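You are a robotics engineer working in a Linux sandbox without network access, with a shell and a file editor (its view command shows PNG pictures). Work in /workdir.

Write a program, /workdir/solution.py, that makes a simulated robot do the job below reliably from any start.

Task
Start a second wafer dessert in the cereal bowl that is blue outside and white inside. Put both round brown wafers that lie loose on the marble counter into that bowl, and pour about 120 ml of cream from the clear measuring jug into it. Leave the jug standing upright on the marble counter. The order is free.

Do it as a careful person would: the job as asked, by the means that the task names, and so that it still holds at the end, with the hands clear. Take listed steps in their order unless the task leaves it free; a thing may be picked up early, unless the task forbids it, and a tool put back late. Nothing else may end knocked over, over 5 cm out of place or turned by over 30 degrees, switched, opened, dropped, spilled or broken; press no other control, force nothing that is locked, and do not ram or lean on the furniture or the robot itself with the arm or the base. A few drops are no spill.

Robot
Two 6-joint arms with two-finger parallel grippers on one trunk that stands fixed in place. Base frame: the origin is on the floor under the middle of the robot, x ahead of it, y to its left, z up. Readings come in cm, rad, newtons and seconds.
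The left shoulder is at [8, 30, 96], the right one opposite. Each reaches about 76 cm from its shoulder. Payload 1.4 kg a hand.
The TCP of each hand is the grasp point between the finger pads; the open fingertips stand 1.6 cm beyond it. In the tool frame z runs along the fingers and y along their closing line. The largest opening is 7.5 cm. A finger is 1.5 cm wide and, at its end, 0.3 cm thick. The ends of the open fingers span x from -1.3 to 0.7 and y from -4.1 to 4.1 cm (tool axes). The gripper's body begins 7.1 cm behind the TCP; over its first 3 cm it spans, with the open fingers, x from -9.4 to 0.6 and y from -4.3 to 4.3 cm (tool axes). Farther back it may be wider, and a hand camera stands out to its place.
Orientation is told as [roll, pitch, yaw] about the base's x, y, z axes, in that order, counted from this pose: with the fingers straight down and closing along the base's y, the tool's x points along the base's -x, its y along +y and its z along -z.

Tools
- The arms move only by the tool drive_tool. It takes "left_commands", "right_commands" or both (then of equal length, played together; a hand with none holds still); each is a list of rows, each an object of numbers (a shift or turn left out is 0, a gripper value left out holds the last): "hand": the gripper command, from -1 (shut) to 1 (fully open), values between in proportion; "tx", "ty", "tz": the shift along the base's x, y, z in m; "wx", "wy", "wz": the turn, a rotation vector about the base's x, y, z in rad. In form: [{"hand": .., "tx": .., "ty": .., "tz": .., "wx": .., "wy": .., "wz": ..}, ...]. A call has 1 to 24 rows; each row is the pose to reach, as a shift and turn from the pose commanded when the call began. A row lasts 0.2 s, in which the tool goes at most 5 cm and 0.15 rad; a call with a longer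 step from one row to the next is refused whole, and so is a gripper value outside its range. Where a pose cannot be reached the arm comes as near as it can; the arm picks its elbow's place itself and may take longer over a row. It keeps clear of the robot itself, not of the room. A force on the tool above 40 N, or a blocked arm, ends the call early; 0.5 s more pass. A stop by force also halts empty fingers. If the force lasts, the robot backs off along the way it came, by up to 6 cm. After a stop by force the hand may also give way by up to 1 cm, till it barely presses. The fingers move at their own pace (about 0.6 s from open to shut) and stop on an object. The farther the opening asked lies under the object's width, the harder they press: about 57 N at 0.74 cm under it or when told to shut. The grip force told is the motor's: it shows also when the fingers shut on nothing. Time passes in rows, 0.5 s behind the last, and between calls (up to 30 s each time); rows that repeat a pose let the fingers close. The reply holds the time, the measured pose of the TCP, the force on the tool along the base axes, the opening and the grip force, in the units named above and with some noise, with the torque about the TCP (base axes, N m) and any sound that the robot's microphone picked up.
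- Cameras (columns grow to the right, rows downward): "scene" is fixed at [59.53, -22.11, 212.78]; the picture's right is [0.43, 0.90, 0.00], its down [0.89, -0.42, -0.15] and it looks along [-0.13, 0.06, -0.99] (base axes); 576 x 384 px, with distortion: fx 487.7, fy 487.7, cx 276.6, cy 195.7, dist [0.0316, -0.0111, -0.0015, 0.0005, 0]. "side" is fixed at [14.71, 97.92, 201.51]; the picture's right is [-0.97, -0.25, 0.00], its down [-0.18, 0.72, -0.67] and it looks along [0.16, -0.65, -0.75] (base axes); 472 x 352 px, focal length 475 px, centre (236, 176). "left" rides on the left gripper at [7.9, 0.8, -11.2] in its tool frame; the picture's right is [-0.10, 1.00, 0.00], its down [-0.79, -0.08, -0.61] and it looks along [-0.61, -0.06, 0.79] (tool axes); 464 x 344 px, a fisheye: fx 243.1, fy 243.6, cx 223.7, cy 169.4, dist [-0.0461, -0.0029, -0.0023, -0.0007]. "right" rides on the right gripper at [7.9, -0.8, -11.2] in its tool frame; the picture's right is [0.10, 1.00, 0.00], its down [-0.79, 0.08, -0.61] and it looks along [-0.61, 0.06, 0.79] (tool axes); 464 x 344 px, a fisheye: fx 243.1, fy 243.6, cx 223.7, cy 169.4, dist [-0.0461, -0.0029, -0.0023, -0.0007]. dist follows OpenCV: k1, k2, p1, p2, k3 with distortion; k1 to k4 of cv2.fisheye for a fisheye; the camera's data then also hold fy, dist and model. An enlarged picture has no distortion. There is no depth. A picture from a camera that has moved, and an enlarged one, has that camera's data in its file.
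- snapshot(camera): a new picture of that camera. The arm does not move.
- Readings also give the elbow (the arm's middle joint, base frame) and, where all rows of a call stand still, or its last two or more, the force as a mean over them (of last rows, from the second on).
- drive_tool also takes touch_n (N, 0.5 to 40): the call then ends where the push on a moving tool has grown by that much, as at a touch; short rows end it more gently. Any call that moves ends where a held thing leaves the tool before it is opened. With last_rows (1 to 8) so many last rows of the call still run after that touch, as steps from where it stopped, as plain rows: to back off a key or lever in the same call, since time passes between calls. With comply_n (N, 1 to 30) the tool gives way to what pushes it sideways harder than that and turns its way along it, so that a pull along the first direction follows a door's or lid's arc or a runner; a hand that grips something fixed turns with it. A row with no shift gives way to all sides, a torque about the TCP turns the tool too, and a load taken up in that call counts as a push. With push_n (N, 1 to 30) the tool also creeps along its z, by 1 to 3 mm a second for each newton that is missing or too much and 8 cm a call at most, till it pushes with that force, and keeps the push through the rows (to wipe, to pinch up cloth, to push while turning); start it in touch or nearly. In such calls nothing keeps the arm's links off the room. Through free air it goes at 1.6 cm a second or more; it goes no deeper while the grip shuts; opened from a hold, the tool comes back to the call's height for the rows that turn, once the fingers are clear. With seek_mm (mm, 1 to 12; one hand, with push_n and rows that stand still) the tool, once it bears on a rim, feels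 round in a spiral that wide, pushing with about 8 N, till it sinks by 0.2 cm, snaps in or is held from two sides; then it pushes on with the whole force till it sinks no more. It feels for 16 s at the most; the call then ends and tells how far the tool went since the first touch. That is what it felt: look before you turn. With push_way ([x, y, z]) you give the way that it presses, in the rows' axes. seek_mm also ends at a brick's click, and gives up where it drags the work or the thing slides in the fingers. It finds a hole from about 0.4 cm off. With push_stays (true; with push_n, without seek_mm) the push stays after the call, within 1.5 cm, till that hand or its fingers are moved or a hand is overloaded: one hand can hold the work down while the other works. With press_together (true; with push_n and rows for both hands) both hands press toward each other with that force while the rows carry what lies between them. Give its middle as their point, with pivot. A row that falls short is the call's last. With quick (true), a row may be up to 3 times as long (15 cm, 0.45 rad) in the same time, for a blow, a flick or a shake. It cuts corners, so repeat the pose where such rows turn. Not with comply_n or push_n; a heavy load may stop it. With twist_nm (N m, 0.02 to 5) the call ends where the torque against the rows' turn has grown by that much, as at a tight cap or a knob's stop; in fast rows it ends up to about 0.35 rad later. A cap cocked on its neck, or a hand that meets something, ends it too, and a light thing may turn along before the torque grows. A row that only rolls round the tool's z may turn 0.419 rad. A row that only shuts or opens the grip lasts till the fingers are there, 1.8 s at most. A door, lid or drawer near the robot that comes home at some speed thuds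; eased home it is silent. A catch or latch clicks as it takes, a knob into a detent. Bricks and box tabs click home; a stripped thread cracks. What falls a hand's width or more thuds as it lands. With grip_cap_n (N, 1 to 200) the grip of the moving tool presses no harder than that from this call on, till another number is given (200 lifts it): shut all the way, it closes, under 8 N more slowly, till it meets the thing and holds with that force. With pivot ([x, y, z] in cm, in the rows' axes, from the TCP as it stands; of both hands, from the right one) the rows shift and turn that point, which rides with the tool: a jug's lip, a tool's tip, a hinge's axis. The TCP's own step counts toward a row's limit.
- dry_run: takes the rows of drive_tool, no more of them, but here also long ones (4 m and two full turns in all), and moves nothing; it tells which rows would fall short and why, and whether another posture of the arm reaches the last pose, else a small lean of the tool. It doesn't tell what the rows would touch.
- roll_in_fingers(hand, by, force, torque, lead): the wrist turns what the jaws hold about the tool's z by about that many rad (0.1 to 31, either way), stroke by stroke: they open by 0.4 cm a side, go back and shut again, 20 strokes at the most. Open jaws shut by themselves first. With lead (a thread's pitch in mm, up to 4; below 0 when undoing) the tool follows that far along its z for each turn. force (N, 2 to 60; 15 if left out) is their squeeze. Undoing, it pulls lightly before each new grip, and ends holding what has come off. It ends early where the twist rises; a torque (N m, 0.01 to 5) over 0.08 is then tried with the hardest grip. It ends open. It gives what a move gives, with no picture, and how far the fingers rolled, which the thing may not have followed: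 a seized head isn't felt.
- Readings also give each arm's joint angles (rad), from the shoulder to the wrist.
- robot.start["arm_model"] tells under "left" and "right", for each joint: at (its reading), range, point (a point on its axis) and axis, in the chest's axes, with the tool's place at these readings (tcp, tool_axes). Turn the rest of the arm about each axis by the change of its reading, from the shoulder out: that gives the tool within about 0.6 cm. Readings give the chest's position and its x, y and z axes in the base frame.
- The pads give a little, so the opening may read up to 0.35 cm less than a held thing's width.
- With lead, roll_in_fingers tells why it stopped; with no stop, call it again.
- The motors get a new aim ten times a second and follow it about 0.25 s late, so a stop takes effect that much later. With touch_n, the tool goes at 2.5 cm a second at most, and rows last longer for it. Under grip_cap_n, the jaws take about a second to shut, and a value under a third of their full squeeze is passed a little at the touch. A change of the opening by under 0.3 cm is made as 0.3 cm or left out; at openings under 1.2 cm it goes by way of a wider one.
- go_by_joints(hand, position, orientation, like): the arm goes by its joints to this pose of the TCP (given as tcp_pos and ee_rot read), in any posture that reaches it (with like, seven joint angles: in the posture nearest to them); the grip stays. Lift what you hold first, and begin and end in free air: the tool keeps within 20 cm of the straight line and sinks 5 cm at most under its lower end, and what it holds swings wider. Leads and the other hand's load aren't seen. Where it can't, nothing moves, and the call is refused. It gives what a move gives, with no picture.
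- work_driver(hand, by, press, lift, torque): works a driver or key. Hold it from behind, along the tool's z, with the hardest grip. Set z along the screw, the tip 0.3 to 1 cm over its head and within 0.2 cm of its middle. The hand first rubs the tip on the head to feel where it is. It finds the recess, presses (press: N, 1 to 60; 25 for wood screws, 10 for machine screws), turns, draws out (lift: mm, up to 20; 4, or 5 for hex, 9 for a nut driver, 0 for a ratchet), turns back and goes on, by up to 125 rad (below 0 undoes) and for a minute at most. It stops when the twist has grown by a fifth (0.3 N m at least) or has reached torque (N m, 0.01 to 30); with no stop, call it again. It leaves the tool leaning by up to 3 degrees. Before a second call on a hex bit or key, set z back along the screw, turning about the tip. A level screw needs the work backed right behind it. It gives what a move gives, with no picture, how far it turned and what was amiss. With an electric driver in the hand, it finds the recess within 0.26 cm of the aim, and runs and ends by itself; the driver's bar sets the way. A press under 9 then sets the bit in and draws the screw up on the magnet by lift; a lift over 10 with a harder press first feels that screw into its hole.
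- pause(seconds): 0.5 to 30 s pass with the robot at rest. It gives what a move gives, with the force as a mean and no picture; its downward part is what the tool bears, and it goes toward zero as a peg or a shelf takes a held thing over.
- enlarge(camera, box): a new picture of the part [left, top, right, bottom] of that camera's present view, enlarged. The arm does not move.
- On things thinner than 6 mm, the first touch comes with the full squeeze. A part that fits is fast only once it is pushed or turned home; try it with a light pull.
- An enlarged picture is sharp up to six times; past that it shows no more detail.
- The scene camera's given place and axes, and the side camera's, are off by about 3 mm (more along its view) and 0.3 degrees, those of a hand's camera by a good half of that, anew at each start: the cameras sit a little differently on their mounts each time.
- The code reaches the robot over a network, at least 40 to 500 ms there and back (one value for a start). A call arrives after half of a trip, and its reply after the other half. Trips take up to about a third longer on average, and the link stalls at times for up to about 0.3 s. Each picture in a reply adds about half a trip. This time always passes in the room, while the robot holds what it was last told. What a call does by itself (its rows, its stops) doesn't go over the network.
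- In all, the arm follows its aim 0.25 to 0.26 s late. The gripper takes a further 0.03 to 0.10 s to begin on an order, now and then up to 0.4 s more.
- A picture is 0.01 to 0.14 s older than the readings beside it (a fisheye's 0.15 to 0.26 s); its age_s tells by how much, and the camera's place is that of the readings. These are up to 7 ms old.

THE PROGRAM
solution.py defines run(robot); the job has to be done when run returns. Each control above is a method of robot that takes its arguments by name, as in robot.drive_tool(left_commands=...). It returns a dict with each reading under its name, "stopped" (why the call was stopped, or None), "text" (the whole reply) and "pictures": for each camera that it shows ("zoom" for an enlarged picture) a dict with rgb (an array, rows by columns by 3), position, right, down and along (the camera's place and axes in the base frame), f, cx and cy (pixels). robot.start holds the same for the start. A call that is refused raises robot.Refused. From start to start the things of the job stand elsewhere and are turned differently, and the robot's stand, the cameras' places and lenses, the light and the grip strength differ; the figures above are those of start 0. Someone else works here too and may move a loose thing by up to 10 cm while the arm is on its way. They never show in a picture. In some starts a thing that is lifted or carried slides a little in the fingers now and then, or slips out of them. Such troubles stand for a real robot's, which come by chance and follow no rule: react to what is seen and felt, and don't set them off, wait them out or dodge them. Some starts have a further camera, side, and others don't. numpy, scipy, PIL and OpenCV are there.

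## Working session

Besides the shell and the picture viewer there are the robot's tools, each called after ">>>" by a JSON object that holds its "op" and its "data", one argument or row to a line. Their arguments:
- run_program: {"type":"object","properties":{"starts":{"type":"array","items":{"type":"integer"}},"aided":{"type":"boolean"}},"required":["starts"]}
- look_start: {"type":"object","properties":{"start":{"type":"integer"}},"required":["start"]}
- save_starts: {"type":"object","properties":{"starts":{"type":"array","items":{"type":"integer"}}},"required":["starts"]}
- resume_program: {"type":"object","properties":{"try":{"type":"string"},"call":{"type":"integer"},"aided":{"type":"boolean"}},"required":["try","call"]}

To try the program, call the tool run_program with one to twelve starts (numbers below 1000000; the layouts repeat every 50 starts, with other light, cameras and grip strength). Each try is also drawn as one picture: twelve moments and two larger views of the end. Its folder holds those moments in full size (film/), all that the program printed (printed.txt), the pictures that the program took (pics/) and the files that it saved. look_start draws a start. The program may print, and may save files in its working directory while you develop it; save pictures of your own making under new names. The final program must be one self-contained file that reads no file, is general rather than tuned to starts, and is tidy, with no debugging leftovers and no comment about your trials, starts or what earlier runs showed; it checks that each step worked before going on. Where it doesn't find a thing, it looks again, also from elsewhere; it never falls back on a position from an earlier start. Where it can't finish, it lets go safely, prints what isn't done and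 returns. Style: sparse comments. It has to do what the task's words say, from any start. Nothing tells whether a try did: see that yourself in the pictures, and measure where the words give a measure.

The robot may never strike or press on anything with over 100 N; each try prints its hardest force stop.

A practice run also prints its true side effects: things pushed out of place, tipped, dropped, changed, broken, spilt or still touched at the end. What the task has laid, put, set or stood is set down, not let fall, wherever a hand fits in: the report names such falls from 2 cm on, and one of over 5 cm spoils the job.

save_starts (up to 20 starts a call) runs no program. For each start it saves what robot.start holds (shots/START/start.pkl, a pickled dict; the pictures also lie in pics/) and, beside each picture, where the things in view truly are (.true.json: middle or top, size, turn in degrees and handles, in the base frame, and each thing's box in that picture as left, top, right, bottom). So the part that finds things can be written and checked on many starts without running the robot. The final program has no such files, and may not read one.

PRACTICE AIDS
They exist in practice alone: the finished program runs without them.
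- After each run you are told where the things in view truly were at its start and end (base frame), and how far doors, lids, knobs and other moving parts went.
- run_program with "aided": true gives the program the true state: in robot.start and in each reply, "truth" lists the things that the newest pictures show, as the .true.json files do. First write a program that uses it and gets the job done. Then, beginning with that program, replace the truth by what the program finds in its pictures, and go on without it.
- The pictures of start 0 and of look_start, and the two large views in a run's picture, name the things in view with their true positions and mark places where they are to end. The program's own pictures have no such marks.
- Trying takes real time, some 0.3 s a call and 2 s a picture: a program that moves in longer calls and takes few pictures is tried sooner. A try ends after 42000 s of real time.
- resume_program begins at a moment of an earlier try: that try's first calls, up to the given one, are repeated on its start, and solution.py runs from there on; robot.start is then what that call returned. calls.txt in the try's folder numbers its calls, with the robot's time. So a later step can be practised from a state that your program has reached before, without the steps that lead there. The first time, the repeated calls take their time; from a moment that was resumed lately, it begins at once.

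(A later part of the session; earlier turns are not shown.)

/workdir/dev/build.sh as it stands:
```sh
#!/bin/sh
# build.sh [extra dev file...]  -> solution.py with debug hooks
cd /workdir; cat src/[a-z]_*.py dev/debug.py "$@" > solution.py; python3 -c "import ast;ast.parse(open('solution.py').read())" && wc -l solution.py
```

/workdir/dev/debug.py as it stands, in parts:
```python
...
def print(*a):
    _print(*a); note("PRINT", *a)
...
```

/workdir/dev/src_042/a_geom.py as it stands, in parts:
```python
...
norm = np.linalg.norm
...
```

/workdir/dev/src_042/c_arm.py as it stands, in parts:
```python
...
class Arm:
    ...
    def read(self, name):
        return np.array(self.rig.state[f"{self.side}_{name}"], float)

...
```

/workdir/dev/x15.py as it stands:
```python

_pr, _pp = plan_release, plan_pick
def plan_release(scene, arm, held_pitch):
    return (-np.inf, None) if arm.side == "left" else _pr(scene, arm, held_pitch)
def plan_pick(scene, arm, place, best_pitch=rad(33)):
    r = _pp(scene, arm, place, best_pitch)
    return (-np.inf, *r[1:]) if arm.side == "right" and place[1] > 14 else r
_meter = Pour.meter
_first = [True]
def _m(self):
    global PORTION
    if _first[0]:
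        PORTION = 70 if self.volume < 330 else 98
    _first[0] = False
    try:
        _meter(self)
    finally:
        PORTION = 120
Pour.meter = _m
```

>>> {"op": "run_program", "data": {
  "starts": [171,170],
  "aided": true
}}

```text
start 171: the program ran to its end; ended at 470 s after 365 calls; force stops 0; side effects: none; picture: runs/043_start171/film.png
truly, at the start (base frame, cm): vanilla wafer middle [53.1, 23.0, 90.4], turned -170.0 degrees; cereal bowl middle [54.7, 7.3, 93.4], turned 4.0 degrees; vanilla wafer middle [42.8, 3.7, 90.4], turned -7.0 degrees; measuring jug middle [51.5, -28.0, 97.2], turned -143.0 degrees; counter front top [51.0, 0.0, 90.0], turned -90.0 degrees; right dish cupboard door middle [42.4, -26.9, 51.1], turned to 0.0 degrees (shut 0.0, open 108.0); left dish cupboard door middle [42.4, 12.9, 51.1], turned to 0.0 degrees (shut 0.0, open 108.0); top utensil unit drawer middle [62.3, 58.0, 78.0], slid to 0.0 (shut 0.0, open 47.5)
truly, at the end (base frame, cm): vanilla wafer middle [52.0, 8.8, 92.7], turned -158.0 degrees; cereal bowl middle [54.7, 7.3, 93.4], turned 4.0 degrees; vanilla wafer middle [54.3, 10.2, 93.0], turned 60.0 degrees; measuring jug middle [50.6, -27.9, 97.2], turned -136.0 degrees; counter front top [51.0, 0.0, 90.0], turned -90.0 degrees
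truly, parts that move: right dish cupboard door turns from 0 (shut) to 108 (open) degrees: 0 at the start, 0 to 0 on the way, 0 at the end; left dish cupboard door turns from 0 (shut) to 108 (open) degrees: 0 at the start, 0 to 0 on the way, 0 at the end; top utensil unit drawer slides from 0 (shut) to 475 (open) mm: 0 at the start, 0 to 0 on the way, 0 at the end; kitchen scale tare button slides from 0 (shut) to 2 (open) mm: -0 at the start, -0 to -0 on the way, -0 at the end; stand mixer beater turns from 0 (shut) to 180 (open) degrees: 0 at the start, 0 to 0 on the way, 0 at the end
A step failed: the move stopped in row 8 (right hand): the held thing left the tool.
A step failed: the move stopped in row 20 (right hand): the held thing left the tool.

start 170: the program ran to its end; ended at 338 s after 266 calls; force stops 0; side effects: none; picture: runs/043_start170/film.png
truly, at the start (base frame, cm): vanilla wafer middle [52.3, 24.9, 90.4], turned 160.0 degrees; cereal bowl middle [56.0, 2.0, 93.4], turned -90.0 degrees; vanilla wafer middle [42.0, -1.6, 90.4], turned -31.0 degrees; measuring jug middle [51.5, -16.3, 97.2], turned -81.0 degrees; counter front top [51.0, -5.0, 90.0], turned -90.0 degrees; right dish cupboard door middle [42.4, -31.9, 51.1], turned to 0.0 degrees (shut 0.0, open 108.0); top utensil unit drawer middle [62.3, 53.0, 78.0], slid to 0.0 (shut 0.0, open 47.5); kitchen scale tare button middle [59.8, 59.9, 91.9], slid to -0.0 (shut 0.0, open 0.2)
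truly, at the end (base frame, cm): vanilla wafer middle [55.8, 3.8, 92.7], turned 94.0 degrees; cereal bowl middle [56.0, 2.0, 93.4], turned -90.0 degrees; vanilla wafer middle [57.8, 0.8, 93.0], turned 19.0 degrees; measuring jug middle [51.5, -16.6, 97.2], turned -77.0 degrees; counter front top [51.0, -5.0, 90.0], turned -90.0 degrees; kitchen scale tare button middle [59.8, 59.9, 91.9], slid to -0.0 (shut 0.0, open 0.2)
truly, parts that move: right dish cupboard door turns from 0 (shut) to 108 (open) degrees: 0 at the start, 0 to 0 on the way, 0 at the end; top utensil unit drawer slides from 0 (shut) to 475 (open) mm: 0 at the start, 0 to 0 on the way, 0 at the end; kitchen scale tare button slides from 0 (shut) to 2 (open) mm: -0 at the start, -0 to -0 on the way, -0 at the end; second utensil unit drawer slides from 0 (shut) to 475 (open) mm: 0 at the start, 0 to 0 on the way, 0 at the end; left dish cupboard door turns from 0 (shut) to 108 (open) degrees: 0 at the start, 0 to 0 on the way, 0 at the end; stand mixer beater turns from 0 (shut) to 180 (open) degrees: 0 at the start, 0 to 0 on the way, 0 at the end
```

```bash
cd /workdir; sh dev/build.sh; for s in 171 170; do echo == $s; grep "POURED\|PRINT\|TEXT\|trim\|shut \|state\| plan " runs/043_start$s/log.txt | cut -c1-170; done; awk '{n=substr($1,2)+0; if (n>=16 && n<=110) print}' runs/043_start171/log.txt | grep "TRUE wafer\|shut\|TEXT" | cut -c1-120 | head -40
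```

```text
1654 solution.py
== 171
#7 t8 state 0 0.00 [0.00 0.00 0.00]
#7 t8 plan [[-25.46 left -20.00 35.00] [6.89 right -10.00 35.00]]
#18 t29 shut 2.66 6.1
#19 t31 TEXT 8 stopped stopped in row 8 (right hand): the held thing left the tool; the commanded pose is now the measured one
#21 t34 PRINT A step failed: the move stopped in row 8 (right hand): the held thing left the tool.
#25 t39 state 0 0.00 [0.00 0.00 0.00]
#25 t39 plan [[-25.46 left -60.00 35.00]]
#34 t58 shut 2.59 6.8
#44 t78 state 0 0.00 [0.00 0.00 0.00]
#44 t78 plan [[-25.46 left -80.00 35.00] [6.89 right -30.00 35.00]]
#55 t97 shut 2.73 5.4
#57 t104 TEXT 20 stopped heard: thud | stopped in row 20 (right hand): the held thing left the tool; the commanded pose is now the measured one
#59 t108 PRINT A step failed: the move stopped in row 20 (right hand): the held thing left the tool.
#64 t114 state 0 0.00 [0.00 0.00 0.00]
#64 t114 plan [[-25.46 left -30.00 35.00] [6.89 right -10.00 35.00]]
#75 t136 shut 2.62 6.1
#91 t161 state 1 0.00 [0.00 0.00 0.00]
#94 t161 state 2 0.00 [0.00 0.00 0.00]
#96 t168 U 313.44 0.28 POURED 0.00
#187 t266 U 248.96 0.26 POURED 64.48
#191 t269 state 2 64.48 [60.46 64.48 67.03]
#193 t275 U 250.60 0.24 POURED 62.84
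#276 t366 U 219.67 0.25 POURED 93.77
#280 t370 state 2 93.77 [114.83 93.77 92.08]
#282 t376 U 219.92 0.24 POURED 93.52
#361 t464 U 191.49 0.27 POURED 121.94
#365 t468 state 2 120.69 [118.09 121.94 120.69]
== 170
#7 t7 state 0 0.00 [0.00 0.00 0.00]
#7 t7 plan [[-25.46 left -60.00 35.00]]
#18 t28 shut 2.57 7.3
#28 t43 state 0 0.00 [0.00 0.00 0.00]
#28 t43 plan [[-25.46 left -90.00 35.00] [6.95 right 0.00 35.00]]
#41 t72 shut 2.60 6.4
#59 t97 state 1 0.00 [0.00 0.00 0.00]
#59 t97 plan [[-25.46 left -80.00 35.00] [6.27 right -20.00 35.00]]
#71 t122 shut 2.67 3.0
#87 t146 state 2 0.00 [0.00 0.00 0.00]
#90 t146 state 2 0.00 [0.00 0.00 0.00]
#92 t153 U 381.23 0.29 POURED 0.00
#184 t244 U 284.45 0.24 POURED 96.78
#188 t248 state 2 96.32 [92.98 96.78 96.32]
#190 t253 U 281.61 0.21 POURED 99.62
#262 t332 U 253.43 0.23 POURED 127.80
#266 t336 state 2 122.54 [117.97 127.80 122.54]
#18 t29       TRUE wafer [42.70 3.00 90.40] yaw -6.00 tilt 0
#18 t29 shut 2.66 6.1
#19 t31 TEXT 8 stopped stopped in row 8 (right hand): the held thing left the tool; the commanded pose is now the measur
#19 t31       TRUE wafer [42.30 3.30 90.40] yaw -3.00 tilt 0
#34 t58       TRUE wafer [53.80 23.50 90.40] yaw -163.00 tilt 0
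#34 t58 shut 2.59 6.8
#35 t60       TRUE wafer [51.50 23.70 92.20] yaw -164.00 tilt 6
#36 t66       TRUE wafer [42.30 -10.70 95.40] yaw 177.00 tilt 5
#37 t68       TRUE wafer [42.10 -12.00 90.50] yaw 177.00 tilt 2
#38 t70       TRUE wafer [42.10 -12.00 90.40] yaw 177.00 tilt 0
#55 t97 shut 2.73 5.4
#56 t99       TRUE wafer [40.60 -11.90 94.00] yaw 177.00 tilt 4
#56 t99       TRUE wafer [42.30 3.30 90.40] yaw -3.00 tilt 0
#57 t104 TEXT 20 stopped heard: thud | stopped in row 20 (right hand): the held thing left the tool; the commanded pose 
#57 t104       TRUE wafer [52.90 6.90 91.20] yaw -119.00 tilt 180
#75 t136       TRUE wafer [42.50 2.80 90.40] yaw -5.00 tilt 1
#75 t136 shut 2.62 6.1
#76 t138       TRUE wafer [41.40 2.80 93.20] yaw -6.00 tilt 3
#77 t143       TRUE wafer [53.90 6.30 99.70] yaw 64.00 tilt 10
#79 t144       TRUE wafer [54.70 6.90 98.20] yaw 64.00 tilt 9
#80 t145       TRUE wafer [54.60 7.10 98.70] yaw 64.00 tilt 9
#82 t147       TRUE wafer [56.10 9.50 93.60] yaw 64.00 tilt 9
#83 t148       TRUE wafer [52.90 6.90 91.20] yaw -119.00 tilt 180
#83 t148       TRUE wafer [56.30 9.50 93.20] yaw 64.00 tilt 9
#84 t150       TRUE wafer [56.20 9.60 91.60] yaw 64.00 tilt 18
#85 t152       TRUE wafer [56.20 9.50 91.60] yaw 64.00 tilt 16
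```

```bash
cd /workdir; python3 - <<'E'
import glob,re,numpy as np
for f in sorted(glob.glob('runs/03[4-6]*/log.txt')+glob.glob('runs/04[1-3]*/log.txt')):
    L=open(f).read().splitlines(); prev=None; slides=[]; lost=[]
    for l in L:
        if ' bar ' in l: prev=None
        m=re.search(r't(\d+) grip \[(.*?)\] \[(.*?)\] \[(.*?)\]',l)
        if m:
            p=np.array(m[2].split(),float); r=np.array(m[3].split(),float); s=np.array(m[4].split(),float)
            if s[:3].mean()>0.5:
                if prev is not None and (np.linalg.norm(p-prev)>0.3 or np.linalg.norm(r)>2.5): slides.append((int(m[1]),round(float(np.linalg.norm(p-prev)),2),round(float(np.linalg.norm(r)),1)))
                prev=p
        m=re.search(r't(\d+) TEXT.*\((\w+) hand\): the held thing left',l)
        if m: lost.append((m[1],m[2]))
    print(f.split('/')[1],'lost',lost,'jug slides',slides[:5])
E
```

```text
034_start14 lost [] jug slides []
034_start7 lost [] jug slides []
035_start14 lost [] jug slides []
036_start14 lost [] jug slides [(249, 0.5, 1.4), (256, 0.49, 1.3)]
036_start16 lost [] jug slides [(254, 0.33, 1.3)]
036_start29 lost [] jug slides [(280, 0.4, 1.6), (390, 0.31, 1.2), (497, 0.31, 1.3), (595, 0.38, 1.4), (695, 0.36, 1.5)]
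036_start9 lost [] jug slides [(298, 0.33, 1.2)]
041_start29 lost [] jug slides [(265, 0.34, 1.0)]
041_start53 lost [] jug slides []
041_start55 lost [] jug slides [(223, 0.35, 2.3), (315, 0.34, 0.9)]
041_start60 lost [] jug slides [(254, 0.4, 1.6)]
041_start63 lost [('85', 'left')] jug slides []
041_start68 lost [] jug slides [(213, 0.31, 1.0), (299, 1.32, 1.3)]
041_start72 lost [('157', 'right')] jug slides [(187, 0.03, 2.8), (261, 1.28, 1.3)]
041_start78 lost [] jug slides [(250, 0.1, 4.9)]
042_start156 lost [] jug slides []
042_start158 lost [] jug slides [(156, 0.2, 2.9)]
042_start161 lost [] jug slides [(155, 0.18, 5.4)]
042_start165 lost [('44', 'right'), ('138', 'right')] jug slides []
042_start167 lost [('33', 'left')] jug slides []
042_start169 lost [('85', 'right')] jug slides [(191, 0.51, 2.8), (203, 0.45, 1.9), (212, 0.36, 1.7), (220, 0.68, 2.4)]
042_start170 lost [] jug slides [(190, 0.39, 1.9)]
042_start171 lost [] jug slides [(136, 0.4, 1.3)]
043_start170 lost [] jug slides [(318, 0.33, 1.2)]
043_start171 lost [('31', 'right'), ('104', 'right')] jug slides [(209, 0.37, 2.5), (257, 0.36, 1.0), (344, 0.4, 2.8), (444, 0.75, 2.5), (456, 0.66, 0.7)]
```

>>> {"op": "run_program", "data": {
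  "starts": [223,224,226,227,230,231,232,235,236,237,238,239],
  "aided": true
}}

```text
start 223: the program ran to its end; ended at 243 s after 199 calls; force stops 0; side effects: none; picture: runs/044_start223/film.png
truly, at the start (base frame, cm): vanilla wafer middle [55.3, 25.6, 90.4], turned -5.0 degrees; cereal bowl middle [54.6, 2.0, 93.4], turned -178.0 degrees; vanilla wafer middle [43.0, -4.7, 90.4], turned -132.0 degrees; measuring jug middle [51.1, -23.0, 97.2], turned 134.0 degrees; counter front top [51.0, -5.0, 90.0], turned -90.0 degrees; right dish cupboard door middle [42.4, -31.9, 51.1], turned to 0.0 degrees (shut 0.0, open 108.0); top utensil unit drawer middle [62.3, 53.0, 78.0], slid to 0.0 (shut 0.0, open 47.5); kitchen scale tare button middle [59.8, 59.9, 91.9], slid to -0.0 (shut 0.0, open 0.2)
truly, at the end (base frame, cm): vanilla wafer middle [55.6, 5.7, 93.0], turned 32.0 degrees; cereal bowl middle [54.6, 2.0, 93.4], turned -178.0 degrees; vanilla wafer middle [56.3, 1.2, 93.1], turned -150.0 degrees; measuring jug middle [50.4, -23.2, 97.2], turned -131.0 degrees; counter front top [51.0, -5.0, 90.0], turned -90.0 degrees; kitchen scale tare button middle [59.8, 59.9, 91.9], slid to -0.0 (shut 0.0, open 0.2)
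truly, parts that move: right dish cupboard door turns from 0 (shut) to 108 (open) degrees: 0 at the start, 0 to 0 on the way, 0 at the end; top utensil unit drawer slides from 0 (shut) to 475 (open) mm: 0 at the start, 0 to 0 on the way, 0 at the end; kitchen scale tare button slides from 0 (shut) to 2 (open) mm: -0 at the start, -0 to -0 on the way, -0 at the end; second utensil unit drawer slides from 0 (shut) to 475 (open) mm: 0 at the start, 0 to 0 on the way, 0 at the end; left dish cupboard door turns from 0 (shut) to 108 (open) degrees: 0 at the start, 0 to 0 on the way, 0 at the end; stand mixer beater turns from 0 (shut) to 180 (open) degrees: 0 at the start, 0 to 0 on the way, 0 at the end

start 224: the program ran to its end; ended at 307 s after 235 calls; force stops 0; side effects: none; picture: runs/044_start224/film.png
truly, at the start (base frame, cm): vanilla wafer middle [45.5, 13.8, 90.4], turned 103.0 degrees; cereal bowl middle [57.0, 0.6, 93.4], turned -68.0 degrees; vanilla wafer middle [43.8, -6.8, 90.4], turned 37.0 degrees; measuring jug middle [46.2, -23.3, 97.2], turned -9.0 degrees; counter front top [51.0, -5.0, 90.0], turned -90.0 degrees; right dish cupboard door middle [42.4, -31.9, 51.1], turned to 0.0 degrees (shut 0.0, open 108.0); top utensil unit drawer middle [62.3, 53.0, 78.0], slid to 0.0 (shut 0.0, open 47.5); kitchen scale tare button middle [59.8, 59.9, 91.9], slid to -0.0 (shut 0.0, open 0.2); left dish cupboard door middle [42.4, 7.9, 51.1], turned to 0.0 degrees (shut 0.0, open 108.0)
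truly, at the end (base frame, cm): vanilla wafer middle [58.5, 3.8, 92.9], turned 52.0 degrees; cereal bowl middle [57.3, 0.5, 93.4], turned -69.0 degrees; vanilla wafer middle [58.8, -0.9, 93.0], turned 58.0 degrees; measuring jug middle [47.2, -24.5, 97.2], turned -37.0 degrees; counter front top [51.0, -5.0, 90.0], turned -90.0 degrees; kitchen scale tare button middle [59.8, 59.9, 91.9], slid to -0.0 (shut 0.0, open 0.2)
truly, parts that move: right dish cupboard door turns from 0 (shut) to 108 (open) degrees: 0 at the start, 0 to 0 on the way, 0 at the end; top utensil unit drawer slides from 0 (shut) to 475 (open) mm: 0 at the start, 0 to 0 on the way, 0 at the end; kitchen scale tare button slides from 0 (shut) to 2 (open) mm: -0 at the start, -0 to -0 on the way, -0 at the end; left dish cupboard door turns from 0 (shut) to 108 (open) degrees: 0 at the start, 0 to 0 on the way, 0 at the end; stand mixer beater turns from 0 (shut) to 180 (open) degrees: 0 at the start, 0 to 0 on the way, 0 at the end
A step failed: the jug has slipped out.

start 226: the program ran to its end; ended at 235 s after 169 calls; force stops 0; side effects: none; picture: runs/044_start226/film.png
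truly, at the start (base frame, cm): vanilla wafer middle [54.5, 17.5, 90.4], turned -142.0 degrees; cereal bowl middle [53.5, -3.1, 93.4], turned -91.0 degrees; vanilla wafer middle [41.1, -8.6, 90.4], turned 161.0 degrees; measuring jug middle [41.8, -33.6, 97.2], turned -102.0 degrees; counter front top [46.0, -10.0, 90.0], turned -90.0 degrees; kitchen scale tare button middle [54.8, 54.9, 91.9], slid to -0.0 (shut 0.0, open 0.2); top utensil unit drawer middle [57.3, 48.0, 78.0], slid to 0.0 (shut 0.0, open 47.5); stemless glass middle [72.0, 39.0, 96.0], turned -92.0 degrees
truly, at the end (base frame, cm): vanilla wafer middle [55.2, -3.7, 93.0], turned -113.0 degrees; cereal bowl middle [53.5, -3.1, 93.4], turned -91.0 degrees; vanilla wafer middle [52.3, -3.6, 93.0], turned -141.0 degrees; measuring jug middle [41.7, -33.8, 97.2], turned -100.0 degrees; counter front top [46.0, -10.0, 90.0], turned -90.0 degrees; kitchen scale tare button middle [54.8, 54.9, 91.9], slid to -0.0 (shut 0.0, open 0.2)
truly, parts that move: kitchen scale tare button slides from 0 (shut) to 2 (open) mm: -0 at the start, -0 to -0 on the way, -0 at the end; top utensil unit drawer slides from 0 (shut) to 475 (open) mm: 0 at the start, 0 to 0 on the way, 0 at the end; stand mixer beater turns from 0 (shut) to 180 (open) degrees: 0 at the start, 0 to 0 on the way, 0 at the end

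start 227: the program ran to its end; ended at 358 s after 205 calls; force stops 0; side effects: none; picture: runs/044_start227/film.png
truly, at the start (base frame, cm): vanilla wafer middle [56.0, 18.4, 90.4], turned -5.0 degrees; cereal bowl middle [56.9, 0.6, 93.4], turned 110.0 degrees; vanilla wafer middle [44.0, -6.7, 90.4], turned -154.0 degrees; measuring jug middle [55.1, -28.3, 97.2], turned 101.0 degrees; counter front top [51.0, -10.0, 90.0], turned -90.0 degrees; top utensil unit drawer middle [62.3, 48.0, 78.0], slid to 0.0 (shut 0.0, open 47.5); kitchen scale tare button middle [59.8, 54.9, 91.9], slid to -0.0 (shut 0.0, open 0.2); right dish cupboard door middle [42.4, -36.9, 51.1], turned to 0.0 degrees (shut 0.0, open 108.0); second utensil unit drawer middle [62.3, 48.0, 63.6], slid to 0.0 (shut 0.0, open 47.5)
truly, at the end (base frame, cm): vanilla wafer middle [55.7, -0.7, 92.9], turned -1.0 degrees; cereal bowl middle [56.6, 0.6, 93.4], turned 111.0 degrees; vanilla wafer middle [58.6, 0.1, 92.9], turned -110.0 degrees; measuring jug middle [55.7, -30.5, 97.2], turned -143.0 degrees; counter front top [51.0, -10.0, 90.0], turned -90.0 degrees; kitchen scale tare button middle [59.8, 54.9, 91.9], slid to -0.0 (shut 0.0, open 0.2)
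truly, parts that move: top utensil unit drawer slides from 0 (shut) to 475 (open) mm: 0 at the start, 0 to 0 on the way, 0 at the end; kitchen scale tare button slides from 0 (shut) to 2 (open) mm: -0 at the start, -0 to -0 on the way, -0 at the end; right dish cupboard door turns from 0 (shut) to 108 (open) degrees: 0 at the start, 0 to 0 on the way, 0 at the end; second utensil unit drawer slides from 0 (shut) to 475 (open) mm: 0 at the start, 0 to 0 on the way, 0 at the end; left dish cupboard door turns from 0 (shut) to 108 (open) degrees: 0 at the start, 0 to 0 on the way, 0 at the end; stand mixer beater turns from 0 (shut) to 180 (open) degrees: 0 at the start, 0 to 0 on the way, 0 at the end

start 230: the program ran to its end; ended at 240 s after 167 calls; force stops 0; side effects: none; picture: runs/044_start230/film.png
truly, at the start (base frame, cm): vanilla wafer middle [52.4, 22.1, 90.4], turned -99.0 degrees; cereal bowl middle [56.8, -1.2, 93.4], turned -157.0 degrees; vanilla wafer middle [44.0, -13.9, 90.4], turned 4.0 degrees; measuring jug middle [55.2, -29.4, 97.2], turned -71.0 degrees; counter front top [51.0, -5.0, 90.0], turned -90.0 degrees; right dish cupboard door middle [42.4, -31.9, 51.1], turned to 0.0 degrees (shut 0.0, open 108.0); top utensil unit drawer middle [62.3, 53.0, 78.0], slid to 0.0 (shut 0.0, open 47.5); kitchen scale tare button middle [59.8, 59.9, 91.9], slid to -0.0 (shut 0.0, open 0.2)
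truly, at the end (base frame, cm): vanilla wafer middle [58.0, 0.3, 92.9], turned -50.0 degrees; cereal bowl middle [56.8, -1.2, 93.4], turned -157.0 degrees; vanilla wafer middle [58.7, -2.3, 92.9], turned 47.0 degrees; measuring jug middle [56.1, -29.4, 97.2], turned -72.0 degrees; counter front top [51.0, -5.0, 90.0], turned -90.0 degrees; kitchen scale tare button middle [59.8, 59.9, 91.9], slid to -0.0 (shut 0.0, open 0.2)
truly, parts that move: right dish cupboard door turns from 0 (shut) to 108 (open) degrees: 0 at the start, 0 to 0 on the way, 0 at the end; top utensil unit drawer slides from 0 (shut) to 475 (open) mm: 0 at the start, 0 to 0 on the way, 0 at the end; kitchen scale tare button slides from 0 (shut) to 2 (open) mm: -0 at the start, -0 to -0 on the way, -0 at the end; second utensil unit drawer slides from 0 (shut) to 475 (open) mm: 0 at the start, 0 to 0 on the way, 0 at the end; left dish cupboard door turns from 0 (shut) to 108 (open) degrees: 0 at the start, 0 to 0 on the way, 0 at the end; stand mixer beater turns from 0 (shut) to 180 (open) degrees: 0 at the start, 0 to 0 on the way, 0 at the end; stand mixer head turns from 0 (shut) to 50 (open) degrees: -0 at the start, -0 to -0 on the way, -0 at the end

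start 231: the program ran to its end; ended at 261 s after 170 calls; force stops 0; side effects: none; picture: runs/044_start231/film.png
truly, at the start (base frame, cm): vanilla wafer middle [60.7, 21.0, 90.4], turned -53.0 degrees; cereal bowl middle [56.0, 2.0, 93.4], turned -90.0 degrees; vanilla wafer middle [46.3, -8.4, 90.4], turned -95.0 degrees; measuring jug middle [53.7, -23.7, 97.2], turned -113.0 degrees; counter front top [51.0, -5.0, 90.0], turned -90.0 degrees; right dish cupboard door middle [42.4, -31.9, 51.1], turned to 0.0 degrees (shut 0.0, open 108.0); top utensil unit drawer middle [62.3, 53.0, 78.0], slid to 0.0 (shut 0.0, open 47.5); kitchen scale tare button middle [59.8, 59.9, 91.9], slid to -0.0 (shut 0.0, open 0.2)
truly, at the end (base frame, cm): vanilla wafer middle [55.1, 3.8, 92.9], turned -67.0 degrees; cereal bowl middle [55.8, 2.2, 93.4], turned -94.0 degrees; vanilla wafer middle [57.7, 1.7, 92.9], turned -82.0 degrees; measuring jug middle [53.7, -23.9, 97.2], turned -110.0 degrees; counter front top [51.0, -5.0, 90.0], turned -90.0 degrees; kitchen scale tare button middle [59.8, 59.9, 91.9], slid to -0.0 (shut 0.0, open 0.2)
truly, parts that move: right dish cupboard door turns from 0 (shut) to 108 (open) degrees: 0 at the start, 0 to 0 on the way, 0 at the end; top utensil unit drawer slides from 0 (shut) to 475 (open) mm: 0 at the start, 0 to 0 on the way, 0 at the end; kitchen scale tare button slides from 0 (shut) to 2 (open) mm: -0 at the start, -0 to -0 on the way, -0 at the end; stand mixer beater turns from 0 (shut) to 180 (open) degrees: 0 at the start, 0 to 0 on the way, 0 at the end

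start 232: the program ran to its end; ended at 219 s after 176 calls; force stops 0; side effects: none; picture: runs/044_start232/film.png
truly, at the start (base frame, cm): vanilla wafer middle [46.2, 29.8, 90.4], turned 44.0 degrees; cereal bowl middle [55.9, 12.5, 93.4], turned 171.0 degrees; vanilla wafer middle [42.9, 1.2, 90.4], turned -170.0 degrees; measuring jug middle [50.5, -23.0, 97.2], turned 170.0 degrees; counter front top [51.0, 0.0, 90.0], turned -90.0 degrees; right dish cupboard door middle [42.4, -26.9, 51.1], turned to 0.0 degrees (shut 0.0, open 108.0); left dish cupboard door middle [42.4, 12.9, 51.1], turned to 0.0 degrees (shut 0.0, open 108.0); top utensil unit drawer middle [62.3, 58.0, 78.0], slid to 0.0 (shut 0.0, open 47.5)
truly, at the end (base frame, cm): vanilla wafer middle [59.2, 14.4, 92.9], turned 150.0 degrees; cereal bowl middle [55.9, 12.5, 93.4], turned 171.0 degrees; vanilla wafer middle [54.5, 12.9, 93.0], turned -94.0 degrees; measuring jug middle [50.7, -23.2, 97.2], turned 170.0 degrees; counter front top [51.0, 0.0, 90.0], turned -90.0 degrees; kitchen scale tare button middle [59.8, 64.9, 91.9], slid to -0.0 (shut 0.0, open 0.2)
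truly, parts that move: right dish cupboard door turns from 0 (shut) to 108 (open) degrees: 0 at the start, 0 to 0 on the way, 0 at the end; left dish cupboard door turns from 0 (shut) to 108 (open) degrees: 0 at the start, 0 to 0 on the way, 0 at the end; top utensil unit drawer slides from 0 (shut) to 475 (open) mm: 0 at the start, 0 to 0 on the way, 0 at the end; kitchen scale tare button slides from 0 (shut) to 2 (open) mm: -0 at the start, -0 to -0 on the way, -0 at the end; second utensil unit drawer slides from 0 (shut) to 475 (open) mm: 0 at the start, 0 to 0 on the way, 0 at the end
A step failed: the move stopped in row 12 (left hand): the held thing left the tool.

start 235: the program ran to its end; ended at 231 s after 170 calls; force stops 0; side effects: none; picture: runs/044_start235/film.png
truly, at the start (base frame, cm): vanilla wafer middle [54.5, 22.0, 90.4], turned -33.0 degrees; cereal bowl middle [51.9, -1.1, 93.4], turned -82.0 degrees; vanilla wafer middle [38.9, -3.8, 90.4], turned -58.0 degrees; measuring jug middle [42.9, -22.5, 97.2], turned -118.0 degrees; counter front top [46.0, -5.0, 90.0], turned -90.0 degrees; kitchen scale tare button middle [54.8, 59.9, 91.9], slid to -0.0 (shut 0.0, open 0.2); top utensil unit drawer middle [57.3, 53.0, 78.0], slid to 0.0 (shut 0.0, open 47.5); stemless glass middle [72.0, 44.0, 96.0], turned -92.0 degrees
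truly, at the end (base frame, cm): vanilla wafer middle [53.7, -2.1, 93.0], turned -2.0 degrees; cereal bowl middle [51.9, -1.1, 93.4], turned -82.0 degrees; vanilla wafer middle [50.3, -0.1, 93.0], turned -33.0 degrees; measuring jug middle [43.0, -22.6, 97.2], turned -114.0 degrees; counter front top [46.0, -5.0, 90.0], turned -90.0 degrees; kitchen scale tare button middle [54.8, 59.9, 91.9], slid to -0.0 (shut 0.0, open 0.2)
truly, parts that move: kitchen scale tare button slides from 0 (shut) to 2 (open) mm: -0 at the start, -0 to -0 on the way, -0 at the end; top utensil unit drawer slides from 0 (shut) to 475 (open) mm: 0 at the start, 0 to 0 on the way, 0 at the end; left dish cupboard door turns from 0 (shut) to 108 (open) degrees: 0 at the start, 0 to 0 on the way, 0 at the end; stand mixer beater turns from 0 (shut) to 180 (open) degrees: 0 at the start, 0 to 0 on the way, 0 at the end

start 236: the program ran to its end; ended at 294 s after 230 calls; force stops 0; side effects: box wafer on the floor; picture: runs/044_start236/film.png
truly, at the start (base frame, cm): vanilla wafer middle [52.5, 19.3, 90.4], turned -74.0 degrees; cereal bowl middle [48.0, 1.2, 93.4], turned 110.0 degrees; vanilla wafer middle [43.5, -11.7, 90.4], turned -100.0 degrees; measuring jug middle [54.7, -31.7, 97.2], turned 179.0 degrees; counter front top [51.0, -10.0, 90.0], turned -90.0 degrees; top utensil unit drawer middle [62.3, 48.0, 78.0], slid to 0.0 (shut 0.0, open 47.5); kitchen scale tare button middle [59.8, 54.9, 91.9], slid to -0.0 (shut 0.0, open 0.2); right dish cupboard door middle [42.4, -36.9, 51.1], turned to 0.0 degrees (shut 0.0, open 108.0); second utensil unit drawer middle [62.3, 48.0, 63.6], slid to 0.0 (shut 0.0, open 47.5)
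truly, at the end (base frame, cm): vanilla wafer middle [46.8, 2.1, 93.1], turned -25.0 degrees; cereal bowl middle [48.0, 1.2, 93.4], turned 109.0 degrees; measuring jug middle [54.4, -32.1, 97.2], turned -153.0 degrees; counter front top [51.0, -10.0, 90.0], turned -90.0 degrees; kitchen scale tare button middle [59.8, 54.9, 91.9], slid to -0.0 (shut 0.0, open 0.2)
truly, parts that move: top utensil unit drawer slides from 0 (shut) to 475 (open) mm: 0 at the start, 0 to 0 on the way, 0 at the end; kitchen scale tare button slides from 0 (shut) to 2 (open) mm: -0 at the start, -0 to -0 on the way, -0 at the end; right dish cupboard door turns from 0 (shut) to 108 (open) degrees: 0 at the start, 0 to 0 on the way, 0 at the end; second utensil unit drawer slides from 0 (shut) to 475 (open) mm: 0 at the start, 0 to 0 on the way, 0 at the end; left dish cupboard door turns from 0 (shut) to 108 (open) degrees: 0 at the start, 0 to 0 on the way, 0 at the end; stand mixer beater turns from 0 (shut) to 180 (open) degrees: 0 at the start, 0 to 0 on the way, 0 at the end; stand mixer head turns from 0 (shut) to 50 (open) degrees: -0 at the start, -0 to -0 on the way, -0 at the end
A step failed: the move stopped in row 6 (right hand): the held thing left the tool.
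A step failed: the wafer isn't pinched at its middle.
Not done: only 1 of the two wafers got into the bowl.

start 237: the program ran to its end; ended at 326 s after 241 calls; force stops 0; side effects: none; picture: runs/044_start237/film.png
truly, at the start (base frame, cm): vanilla wafer middle [49.6, 18.7, 90.4], turned 162.0 degrees; cereal bowl middle [56.0, -3.0, 93.4], turned -90.0 degrees; vanilla wafer middle [44.4, -10.6, 90.4], turned -155.0 degrees; measuring jug middle [54.3, -30.6, 97.2], turned -23.0 degrees; counter front top [51.0, -10.0, 90.0], turned -90.0 degrees; top utensil unit drawer middle [62.3, 48.0, 78.0], slid to 0.0 (shut 0.0, open 47.5); kitchen scale tare button middle [59.8, 54.9, 91.9], slid to -0.0 (shut 0.0, open 0.2); right dish cupboard door middle [42.4, -36.9, 51.1], turned to 0.0 degrees (shut 0.0, open 108.0); second utensil unit drawer middle [62.3, 48.0, 63.6], slid to 0.0 (shut 0.0, open 47.5)
truly, at the end (base frame, cm): vanilla wafer middle [54.1, -2.8, 93.0], turned -76.0 degrees; cereal bowl middle [56.0, -3.0, 93.4], turned -90.0 degrees; vanilla wafer middle [57.9, -2.2, 93.0], turned -96.0 degrees; measuring jug middle [55.7, -32.2, 97.2], turned -44.0 degrees; counter front top [51.0, -10.0, 90.0], turned -90.0 degrees; kitchen scale tare button middle [59.8, 54.9, 91.9], slid to -0.0 (shut 0.0, open 0.2)
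truly, parts that move: top utensil unit drawer slides from 0 (shut) to 475 (open) mm: 0 at the start, 0 to 0 on the way, 0 at the end; kitchen scale tare button slides from 0 (shut) to 2 (open) mm: -0 at the start, -0 to -0 on the way, -0 at the end; right dish cupboard door turns from 0 (shut) to 108 (open) degrees: 0 at the start, 0 to 0 on the way, 0 at the end; second utensil unit drawer slides from 0 (shut) to 475 (open) mm: 0 at the start, 0 to 0 on the way, 0 at the end; left dish cupboard door turns from 0 (shut) to 108 (open) degrees: 0 at the start, 0 to 0 on the way, 0 at the end; stand mixer beater turns from 0 (shut) to 180 (open) degrees: 0 at the start, 0 to 0 on the way, 0 at the end; stand mixer head turns from 0 (shut) to 50 (open) degrees: -0 at the start, -0 to -0 on the way, -0 at the end
A step failed: the wafer isn't pinched at its middle.
A step failed: the wafer isn't pinched at its middle.

start 238: the program ran to its end; ended at 264 s after 218 calls; force stops 0; side effects: none; picture: runs/044_start238/film.png
truly, at the start (base frame, cm): vanilla wafer middle [56.6, 24.9, 90.4], turned 31.0 degrees; cereal bowl middle [55.5, 2.9, 93.4], turned -21.0 degrees; vanilla wafer middle [43.0, -3.0, 90.4], turned -90.0 degrees; measuring jug middle [51.2, -22.4, 97.2], turned 82.0 degrees; counter front top [51.0, -5.0, 90.0], turned -90.0 degrees; right dish cupboard door middle [42.4, -31.9, 51.1], turned to 0.0 degrees (shut 0.0, open 108.0); top utensil unit drawer middle [62.3, 53.0, 78.0], slid to 0.0 (shut 0.0, open 47.5); kitchen scale tare button middle [59.8, 59.9, 91.9], slid to -0.0 (shut 0.0, open 0.2)
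truly, at the end (base frame, cm): vanilla wafer middle [54.5, 4.2, 92.9], turned 43.0 degrees; cereal bowl middle [55.6, 2.9, 93.4], turned -20.0 degrees; vanilla wafer middle [57.5, 2.2, 92.9], turned -77.0 degrees; measuring jug middle [52.5, -24.9, 97.2], turned -35.0 degrees; counter front top [51.0, -5.0, 90.0], turned -90.0 degrees; kitchen scale tare button middle [59.8, 59.9, 91.9], slid to -0.0 (shut 0.0, open 0.2)
truly, parts that move: right dish cupboard door turns from 0 (shut) to 108 (open) degrees: 0 at the start, 0 to 0 on the way, 0 at the end; top utensil unit drawer slides from 0 (shut) to 475 (open) mm: 0 at the start, 0 to 0 on the way, 0 at the end; kitchen scale tare button slides from 0 (shut) to 2 (open) mm: -0 at the start, -0 to -0 on the way, -0 at the end; left dish cupboard door turns from 0 (shut) to 108 (open) degrees: 0 at the start, 0 to 0 on the way, 0 at the end; second utensil unit drawer slides from 0 (shut) to 475 (open) mm: 0 at the start, 0 to 0 on the way, 0 at the end; stand mixer beater turns from 0 (shut) to 180 (open) degrees: 0 at the start, 0 to 0 on the way, 0 at the end; stand mixer head turns from 0 (shut) to 50 (open) degrees: -0 at the start, -0 to -0 on the way, -0 at the end

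start 239: the program ran to its end; ended at 464 s after 316 calls; force stops 0; side effects: dessert bowl was pushed out of place; picture: runs/044_start239/film.png
truly, at the start (base frame, cm): vanilla wafer middle [56.8, 24.9, 90.4], turned -20.0 degrees; cereal bowl middle [64.6, 0.2, 93.4], turned 114.0 degrees; vanilla wafer middle [49.7, -7.9, 90.4], turned 173.0 degrees; measuring jug middle [62.6, -22.2, 97.2], turned -25.0 degrees; counter front top [61.0, -5.0, 90.0], turned -90.0 degrees; right dish cupboard door middle [52.4, -31.9, 51.1], turned to 0.0 degrees (shut 0.0, open 108.0); top utensil unit drawer middle [72.3, 53.0, 78.0], slid to 0.0 (shut 0.0, open 47.5); kitchen scale tare button middle [69.8, 59.9, 91.9], slid to -0.0 (shut 0.0, open 0.2)
truly, at the end (base frame, cm): vanilla wafer middle [59.5, 9.5, 93.0], turned 13.0 degrees; cereal bowl middle [58.2, 10.8, 93.4], turned 130.0 degrees; vanilla wafer middle [58.7, 12.7, 93.0], turned -110.0 degrees; measuring jug middle [62.8, -21.7, 97.2], turned -44.0 degrees; counter front top [61.0, -5.0, 90.0], turned -90.0 degrees
truly, parts that move: right dish cupboard door turns from 0 (shut) to 108 (open) degrees: 0 at the start, 0 to 0 on the way, 0 at the end; top utensil unit drawer slides from 0 (shut) to 475 (open) mm: 0 at the start, 0 to 0 on the way, 0 at the end; kitchen scale tare button slides from 0 (shut) to 2 (open) mm: -0 at the start, -0 to -0 on the way, -0 at the end; second utensil unit drawer slides from 0 (shut) to 475 (open) mm: 0 at the start, 0 to 0 on the way, 0 at the end; left dish cupboard door turns from 0 (shut) to 108 (open) degrees: 0 at the start, 0 to 0 on the way, 0 at the end; stand mixer beater turns from 0 (shut) to 180 (open) degrees: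 0 at the start, 0 to 0 on the way, 0 at the end
A step failed: the left hand doesn't get to its place.
A step failed: the move stopped in row 3 (left hand): the arm was blocked.
A step failed: the left hand doesn't get to its place.
A step failed: the left hand doesn't get to its place.
```

```bash
cd /workdir; cp -r src dev/src_044; awk '{n=substr($1,2)+0; if (n<=75) print}' runs/044_start236/log.txt | grep -v "locate\|calm\|TRUE jug\|state" | cut -c1-170 | head -60
```

```text
#1 t2       TRUE wafer [52.50 19.30 90.40] yaw -74.00 tilt 0
#1 t2       TRUE wafer [43.50 -11.70 90.40] yaw -100.00 tilt 0
#1 t2       TRUE bowl [48.00 1.20 93.40] yaw 110.00 tilt 0
#7 t7 survey [[ 43. -12.  90.] [52. 19. 90.]] 0.00
#7 t7 plan [[7.93 left -20.00 35.00] [7.99 right -10.00 35.00]]
#10 t17 sight wafer_outline [ 43.11 -11.25  90.39] [0.11 0.75 0.39] [ 0.22 -0.03 -0.  ] [1. 1.]
#14 t21 sight wafer_outline [ 43.12 -11.42  90.5 ] [ 0.02 -0.17  0.11] [ 0.17 -0.98 -0.  ] [1. 1.]
#19 t26 sight wafer_outline [ 43.11 -11.5   90.46] [-0.01 -0.09 -0.04] [-0.06 -0.46 -0.  ] [1. 1.]
#19 t26 miss 0.15 -0.16 0.21 [-0.09 -0.21 -1.16 -0.01  0.02 -0.  ]
#21 t30 sight wafer_outline [ 43.14 -11.51  90.42] [ 0.03 -0.01 -0.03] [ 0.03 -0.23 -0.  ] [1. 1.]
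#21 t30 miss 0.00 0.07 0.17 [-0.08 -0.14 -1.17 -0.01  0.02 -0.  ]
#22 t33 shut 2.77 4.0
#23 t35       TRUE wafer [41.70 -12.20 93.50] yaw -100.00 tilt 3
#24 t38 TEXT 10 stopped heard: thud | stopped in row 6 (right hand): the held thing left the tool; the commanded pose is now the measured one
#24 t38       TRUE wafer [46.40 -16.80 0.40] yaw 28.00 tilt 180
#26 t40 PRINT A step failed: the move stopped in row 6 (right hand): the held thing left the tool.
#30 t45 survey [[52. 19. 90.]] 0.00
#30 t45 plan [[7.99 left -70.00 35.00] [3.12 right 40.00 51.00]]
#33 t54 sight wafer_outline [52.23 19.86 90.29] [0.23 0.86 0.29] [ 1.49  0.45 -0.  ] [1. 1.]
#37 t58 sight wafer_outline [52.26 19.7  90.38] [ 0.02 -0.15  0.09] [-0.9  -0.52 -0.  ] [1. 1.]
#40 t62 sight wafer_outline [52.2  19.62 90.33] [-0.06 -0.08 -0.05] [-0.47 -0.17 -0.  ] [1. 1.]
#40 t62 miss 0.38 -0.16 0.21 [-0.12 -0.15 -0.45 -0.01 -0.   -0.01]
#42 t66 sight wafer_outline [52.18 19.59 90.32] [-0.02 -0.04 -0.01] [-0.23 -0.05 -0.  ] [1. 1.]
#42 t66 miss -0.10 -0.03 0.19 [-0.15 -0.05 -0.46  0.    0.   -0.01]
#43 t70       TRUE wafer [53.10 17.70 90.40] yaw -66.00 tilt 0
#43 t70 shut 0.00 11.5
#48 t75 sight wafer_outline [52.97 18.36 90.32] [ 0.71 -1.34 -0.07] [-0.51  0.17  0.  ] [1. 1.]
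#48 t75 trim [ 1.5   0.21 -0.07] 0.20
#50 t78 PRINT A step failed: the wafer isn't pinched at its middle.
#54 t81 survey [[52.5 17.5 90. ]] 0.00
#54 t81 plan [[8.55 left -70.00 35.00] [4.36 right 40.00 51.00]]
#57 t91 sight wafer_outline [52.98 18.19 90.46] [0.48 0.69 0.46] [ 1.07  0.61 -0.  ] [1. 1.]
#60 t94 sight wafer_outline [53.03 18.07 90.3 ] [ 0.06 -0.12 -0.16] [-0.59 -0.48 -0.  ] [1. 1.]
#63 t98 sight wafer_outline [52.81 17.97 90.3 ] [-0.22 -0.1  -0.  ] [-0.63 -0.01  0.  ] [1. 1.]
#63 t98 miss 0.31 -0.33 0.20 [-0.09 -0.13 -0.9   0.    0.   -0.  ]
#65 t101 sight wafer_outline [52.8  17.97 90.32] [-0.01 -0.    0.02] [-0.29 -0.1   0.  ] [1. 1.]
#65 t101 miss -0.03 -0.02 0.22 [-0.11 -0.11 -0.9   0.    0.01 -0.01]
#66 t104 shut 2.65 8.4
#67 t107       TRUE wafer [52.40 18.50 94.20] yaw -64.00 tilt 2
#68 t110       TRUE wafer [45.00 3.30 97.90] yaw -25.00 tilt 14
#69 t110 sight bowl_from_aside [48.17  0.91 90.87] [ 0.53 -0.16  0.87] [-0.99 -1.74 -0.  ] [1.  0.6 1. ]
#70 t111       TRUE wafer [45.40 3.30 98.70] yaw -24.00 tilt 11
#71 t111 sight bowl_from_aside [48.03  0.76 90.86] [-0.14 -0.15 -0.01] [ 0.05  0.18 -0.  ] [1.   0.67 1.  ]
#72 t113       TRUE wafer [47.00 2.00 95.00] yaw -24.00 tilt 10
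#73 t114       TRUE wafer [47.00 2.00 93.60] yaw -24.00 tilt 11
#73 t114       TRUE wafer [46.40 -16.80 0.40] yaw 28.00 tilt 180
#74 t116       TRUE wafer [46.70 2.20 91.50] yaw -24.00 tilt 12
#75 t116 low [ 0.02 -0.03 -0.31] 2.65 [-1.37  0.79  1.19] 26.82
```

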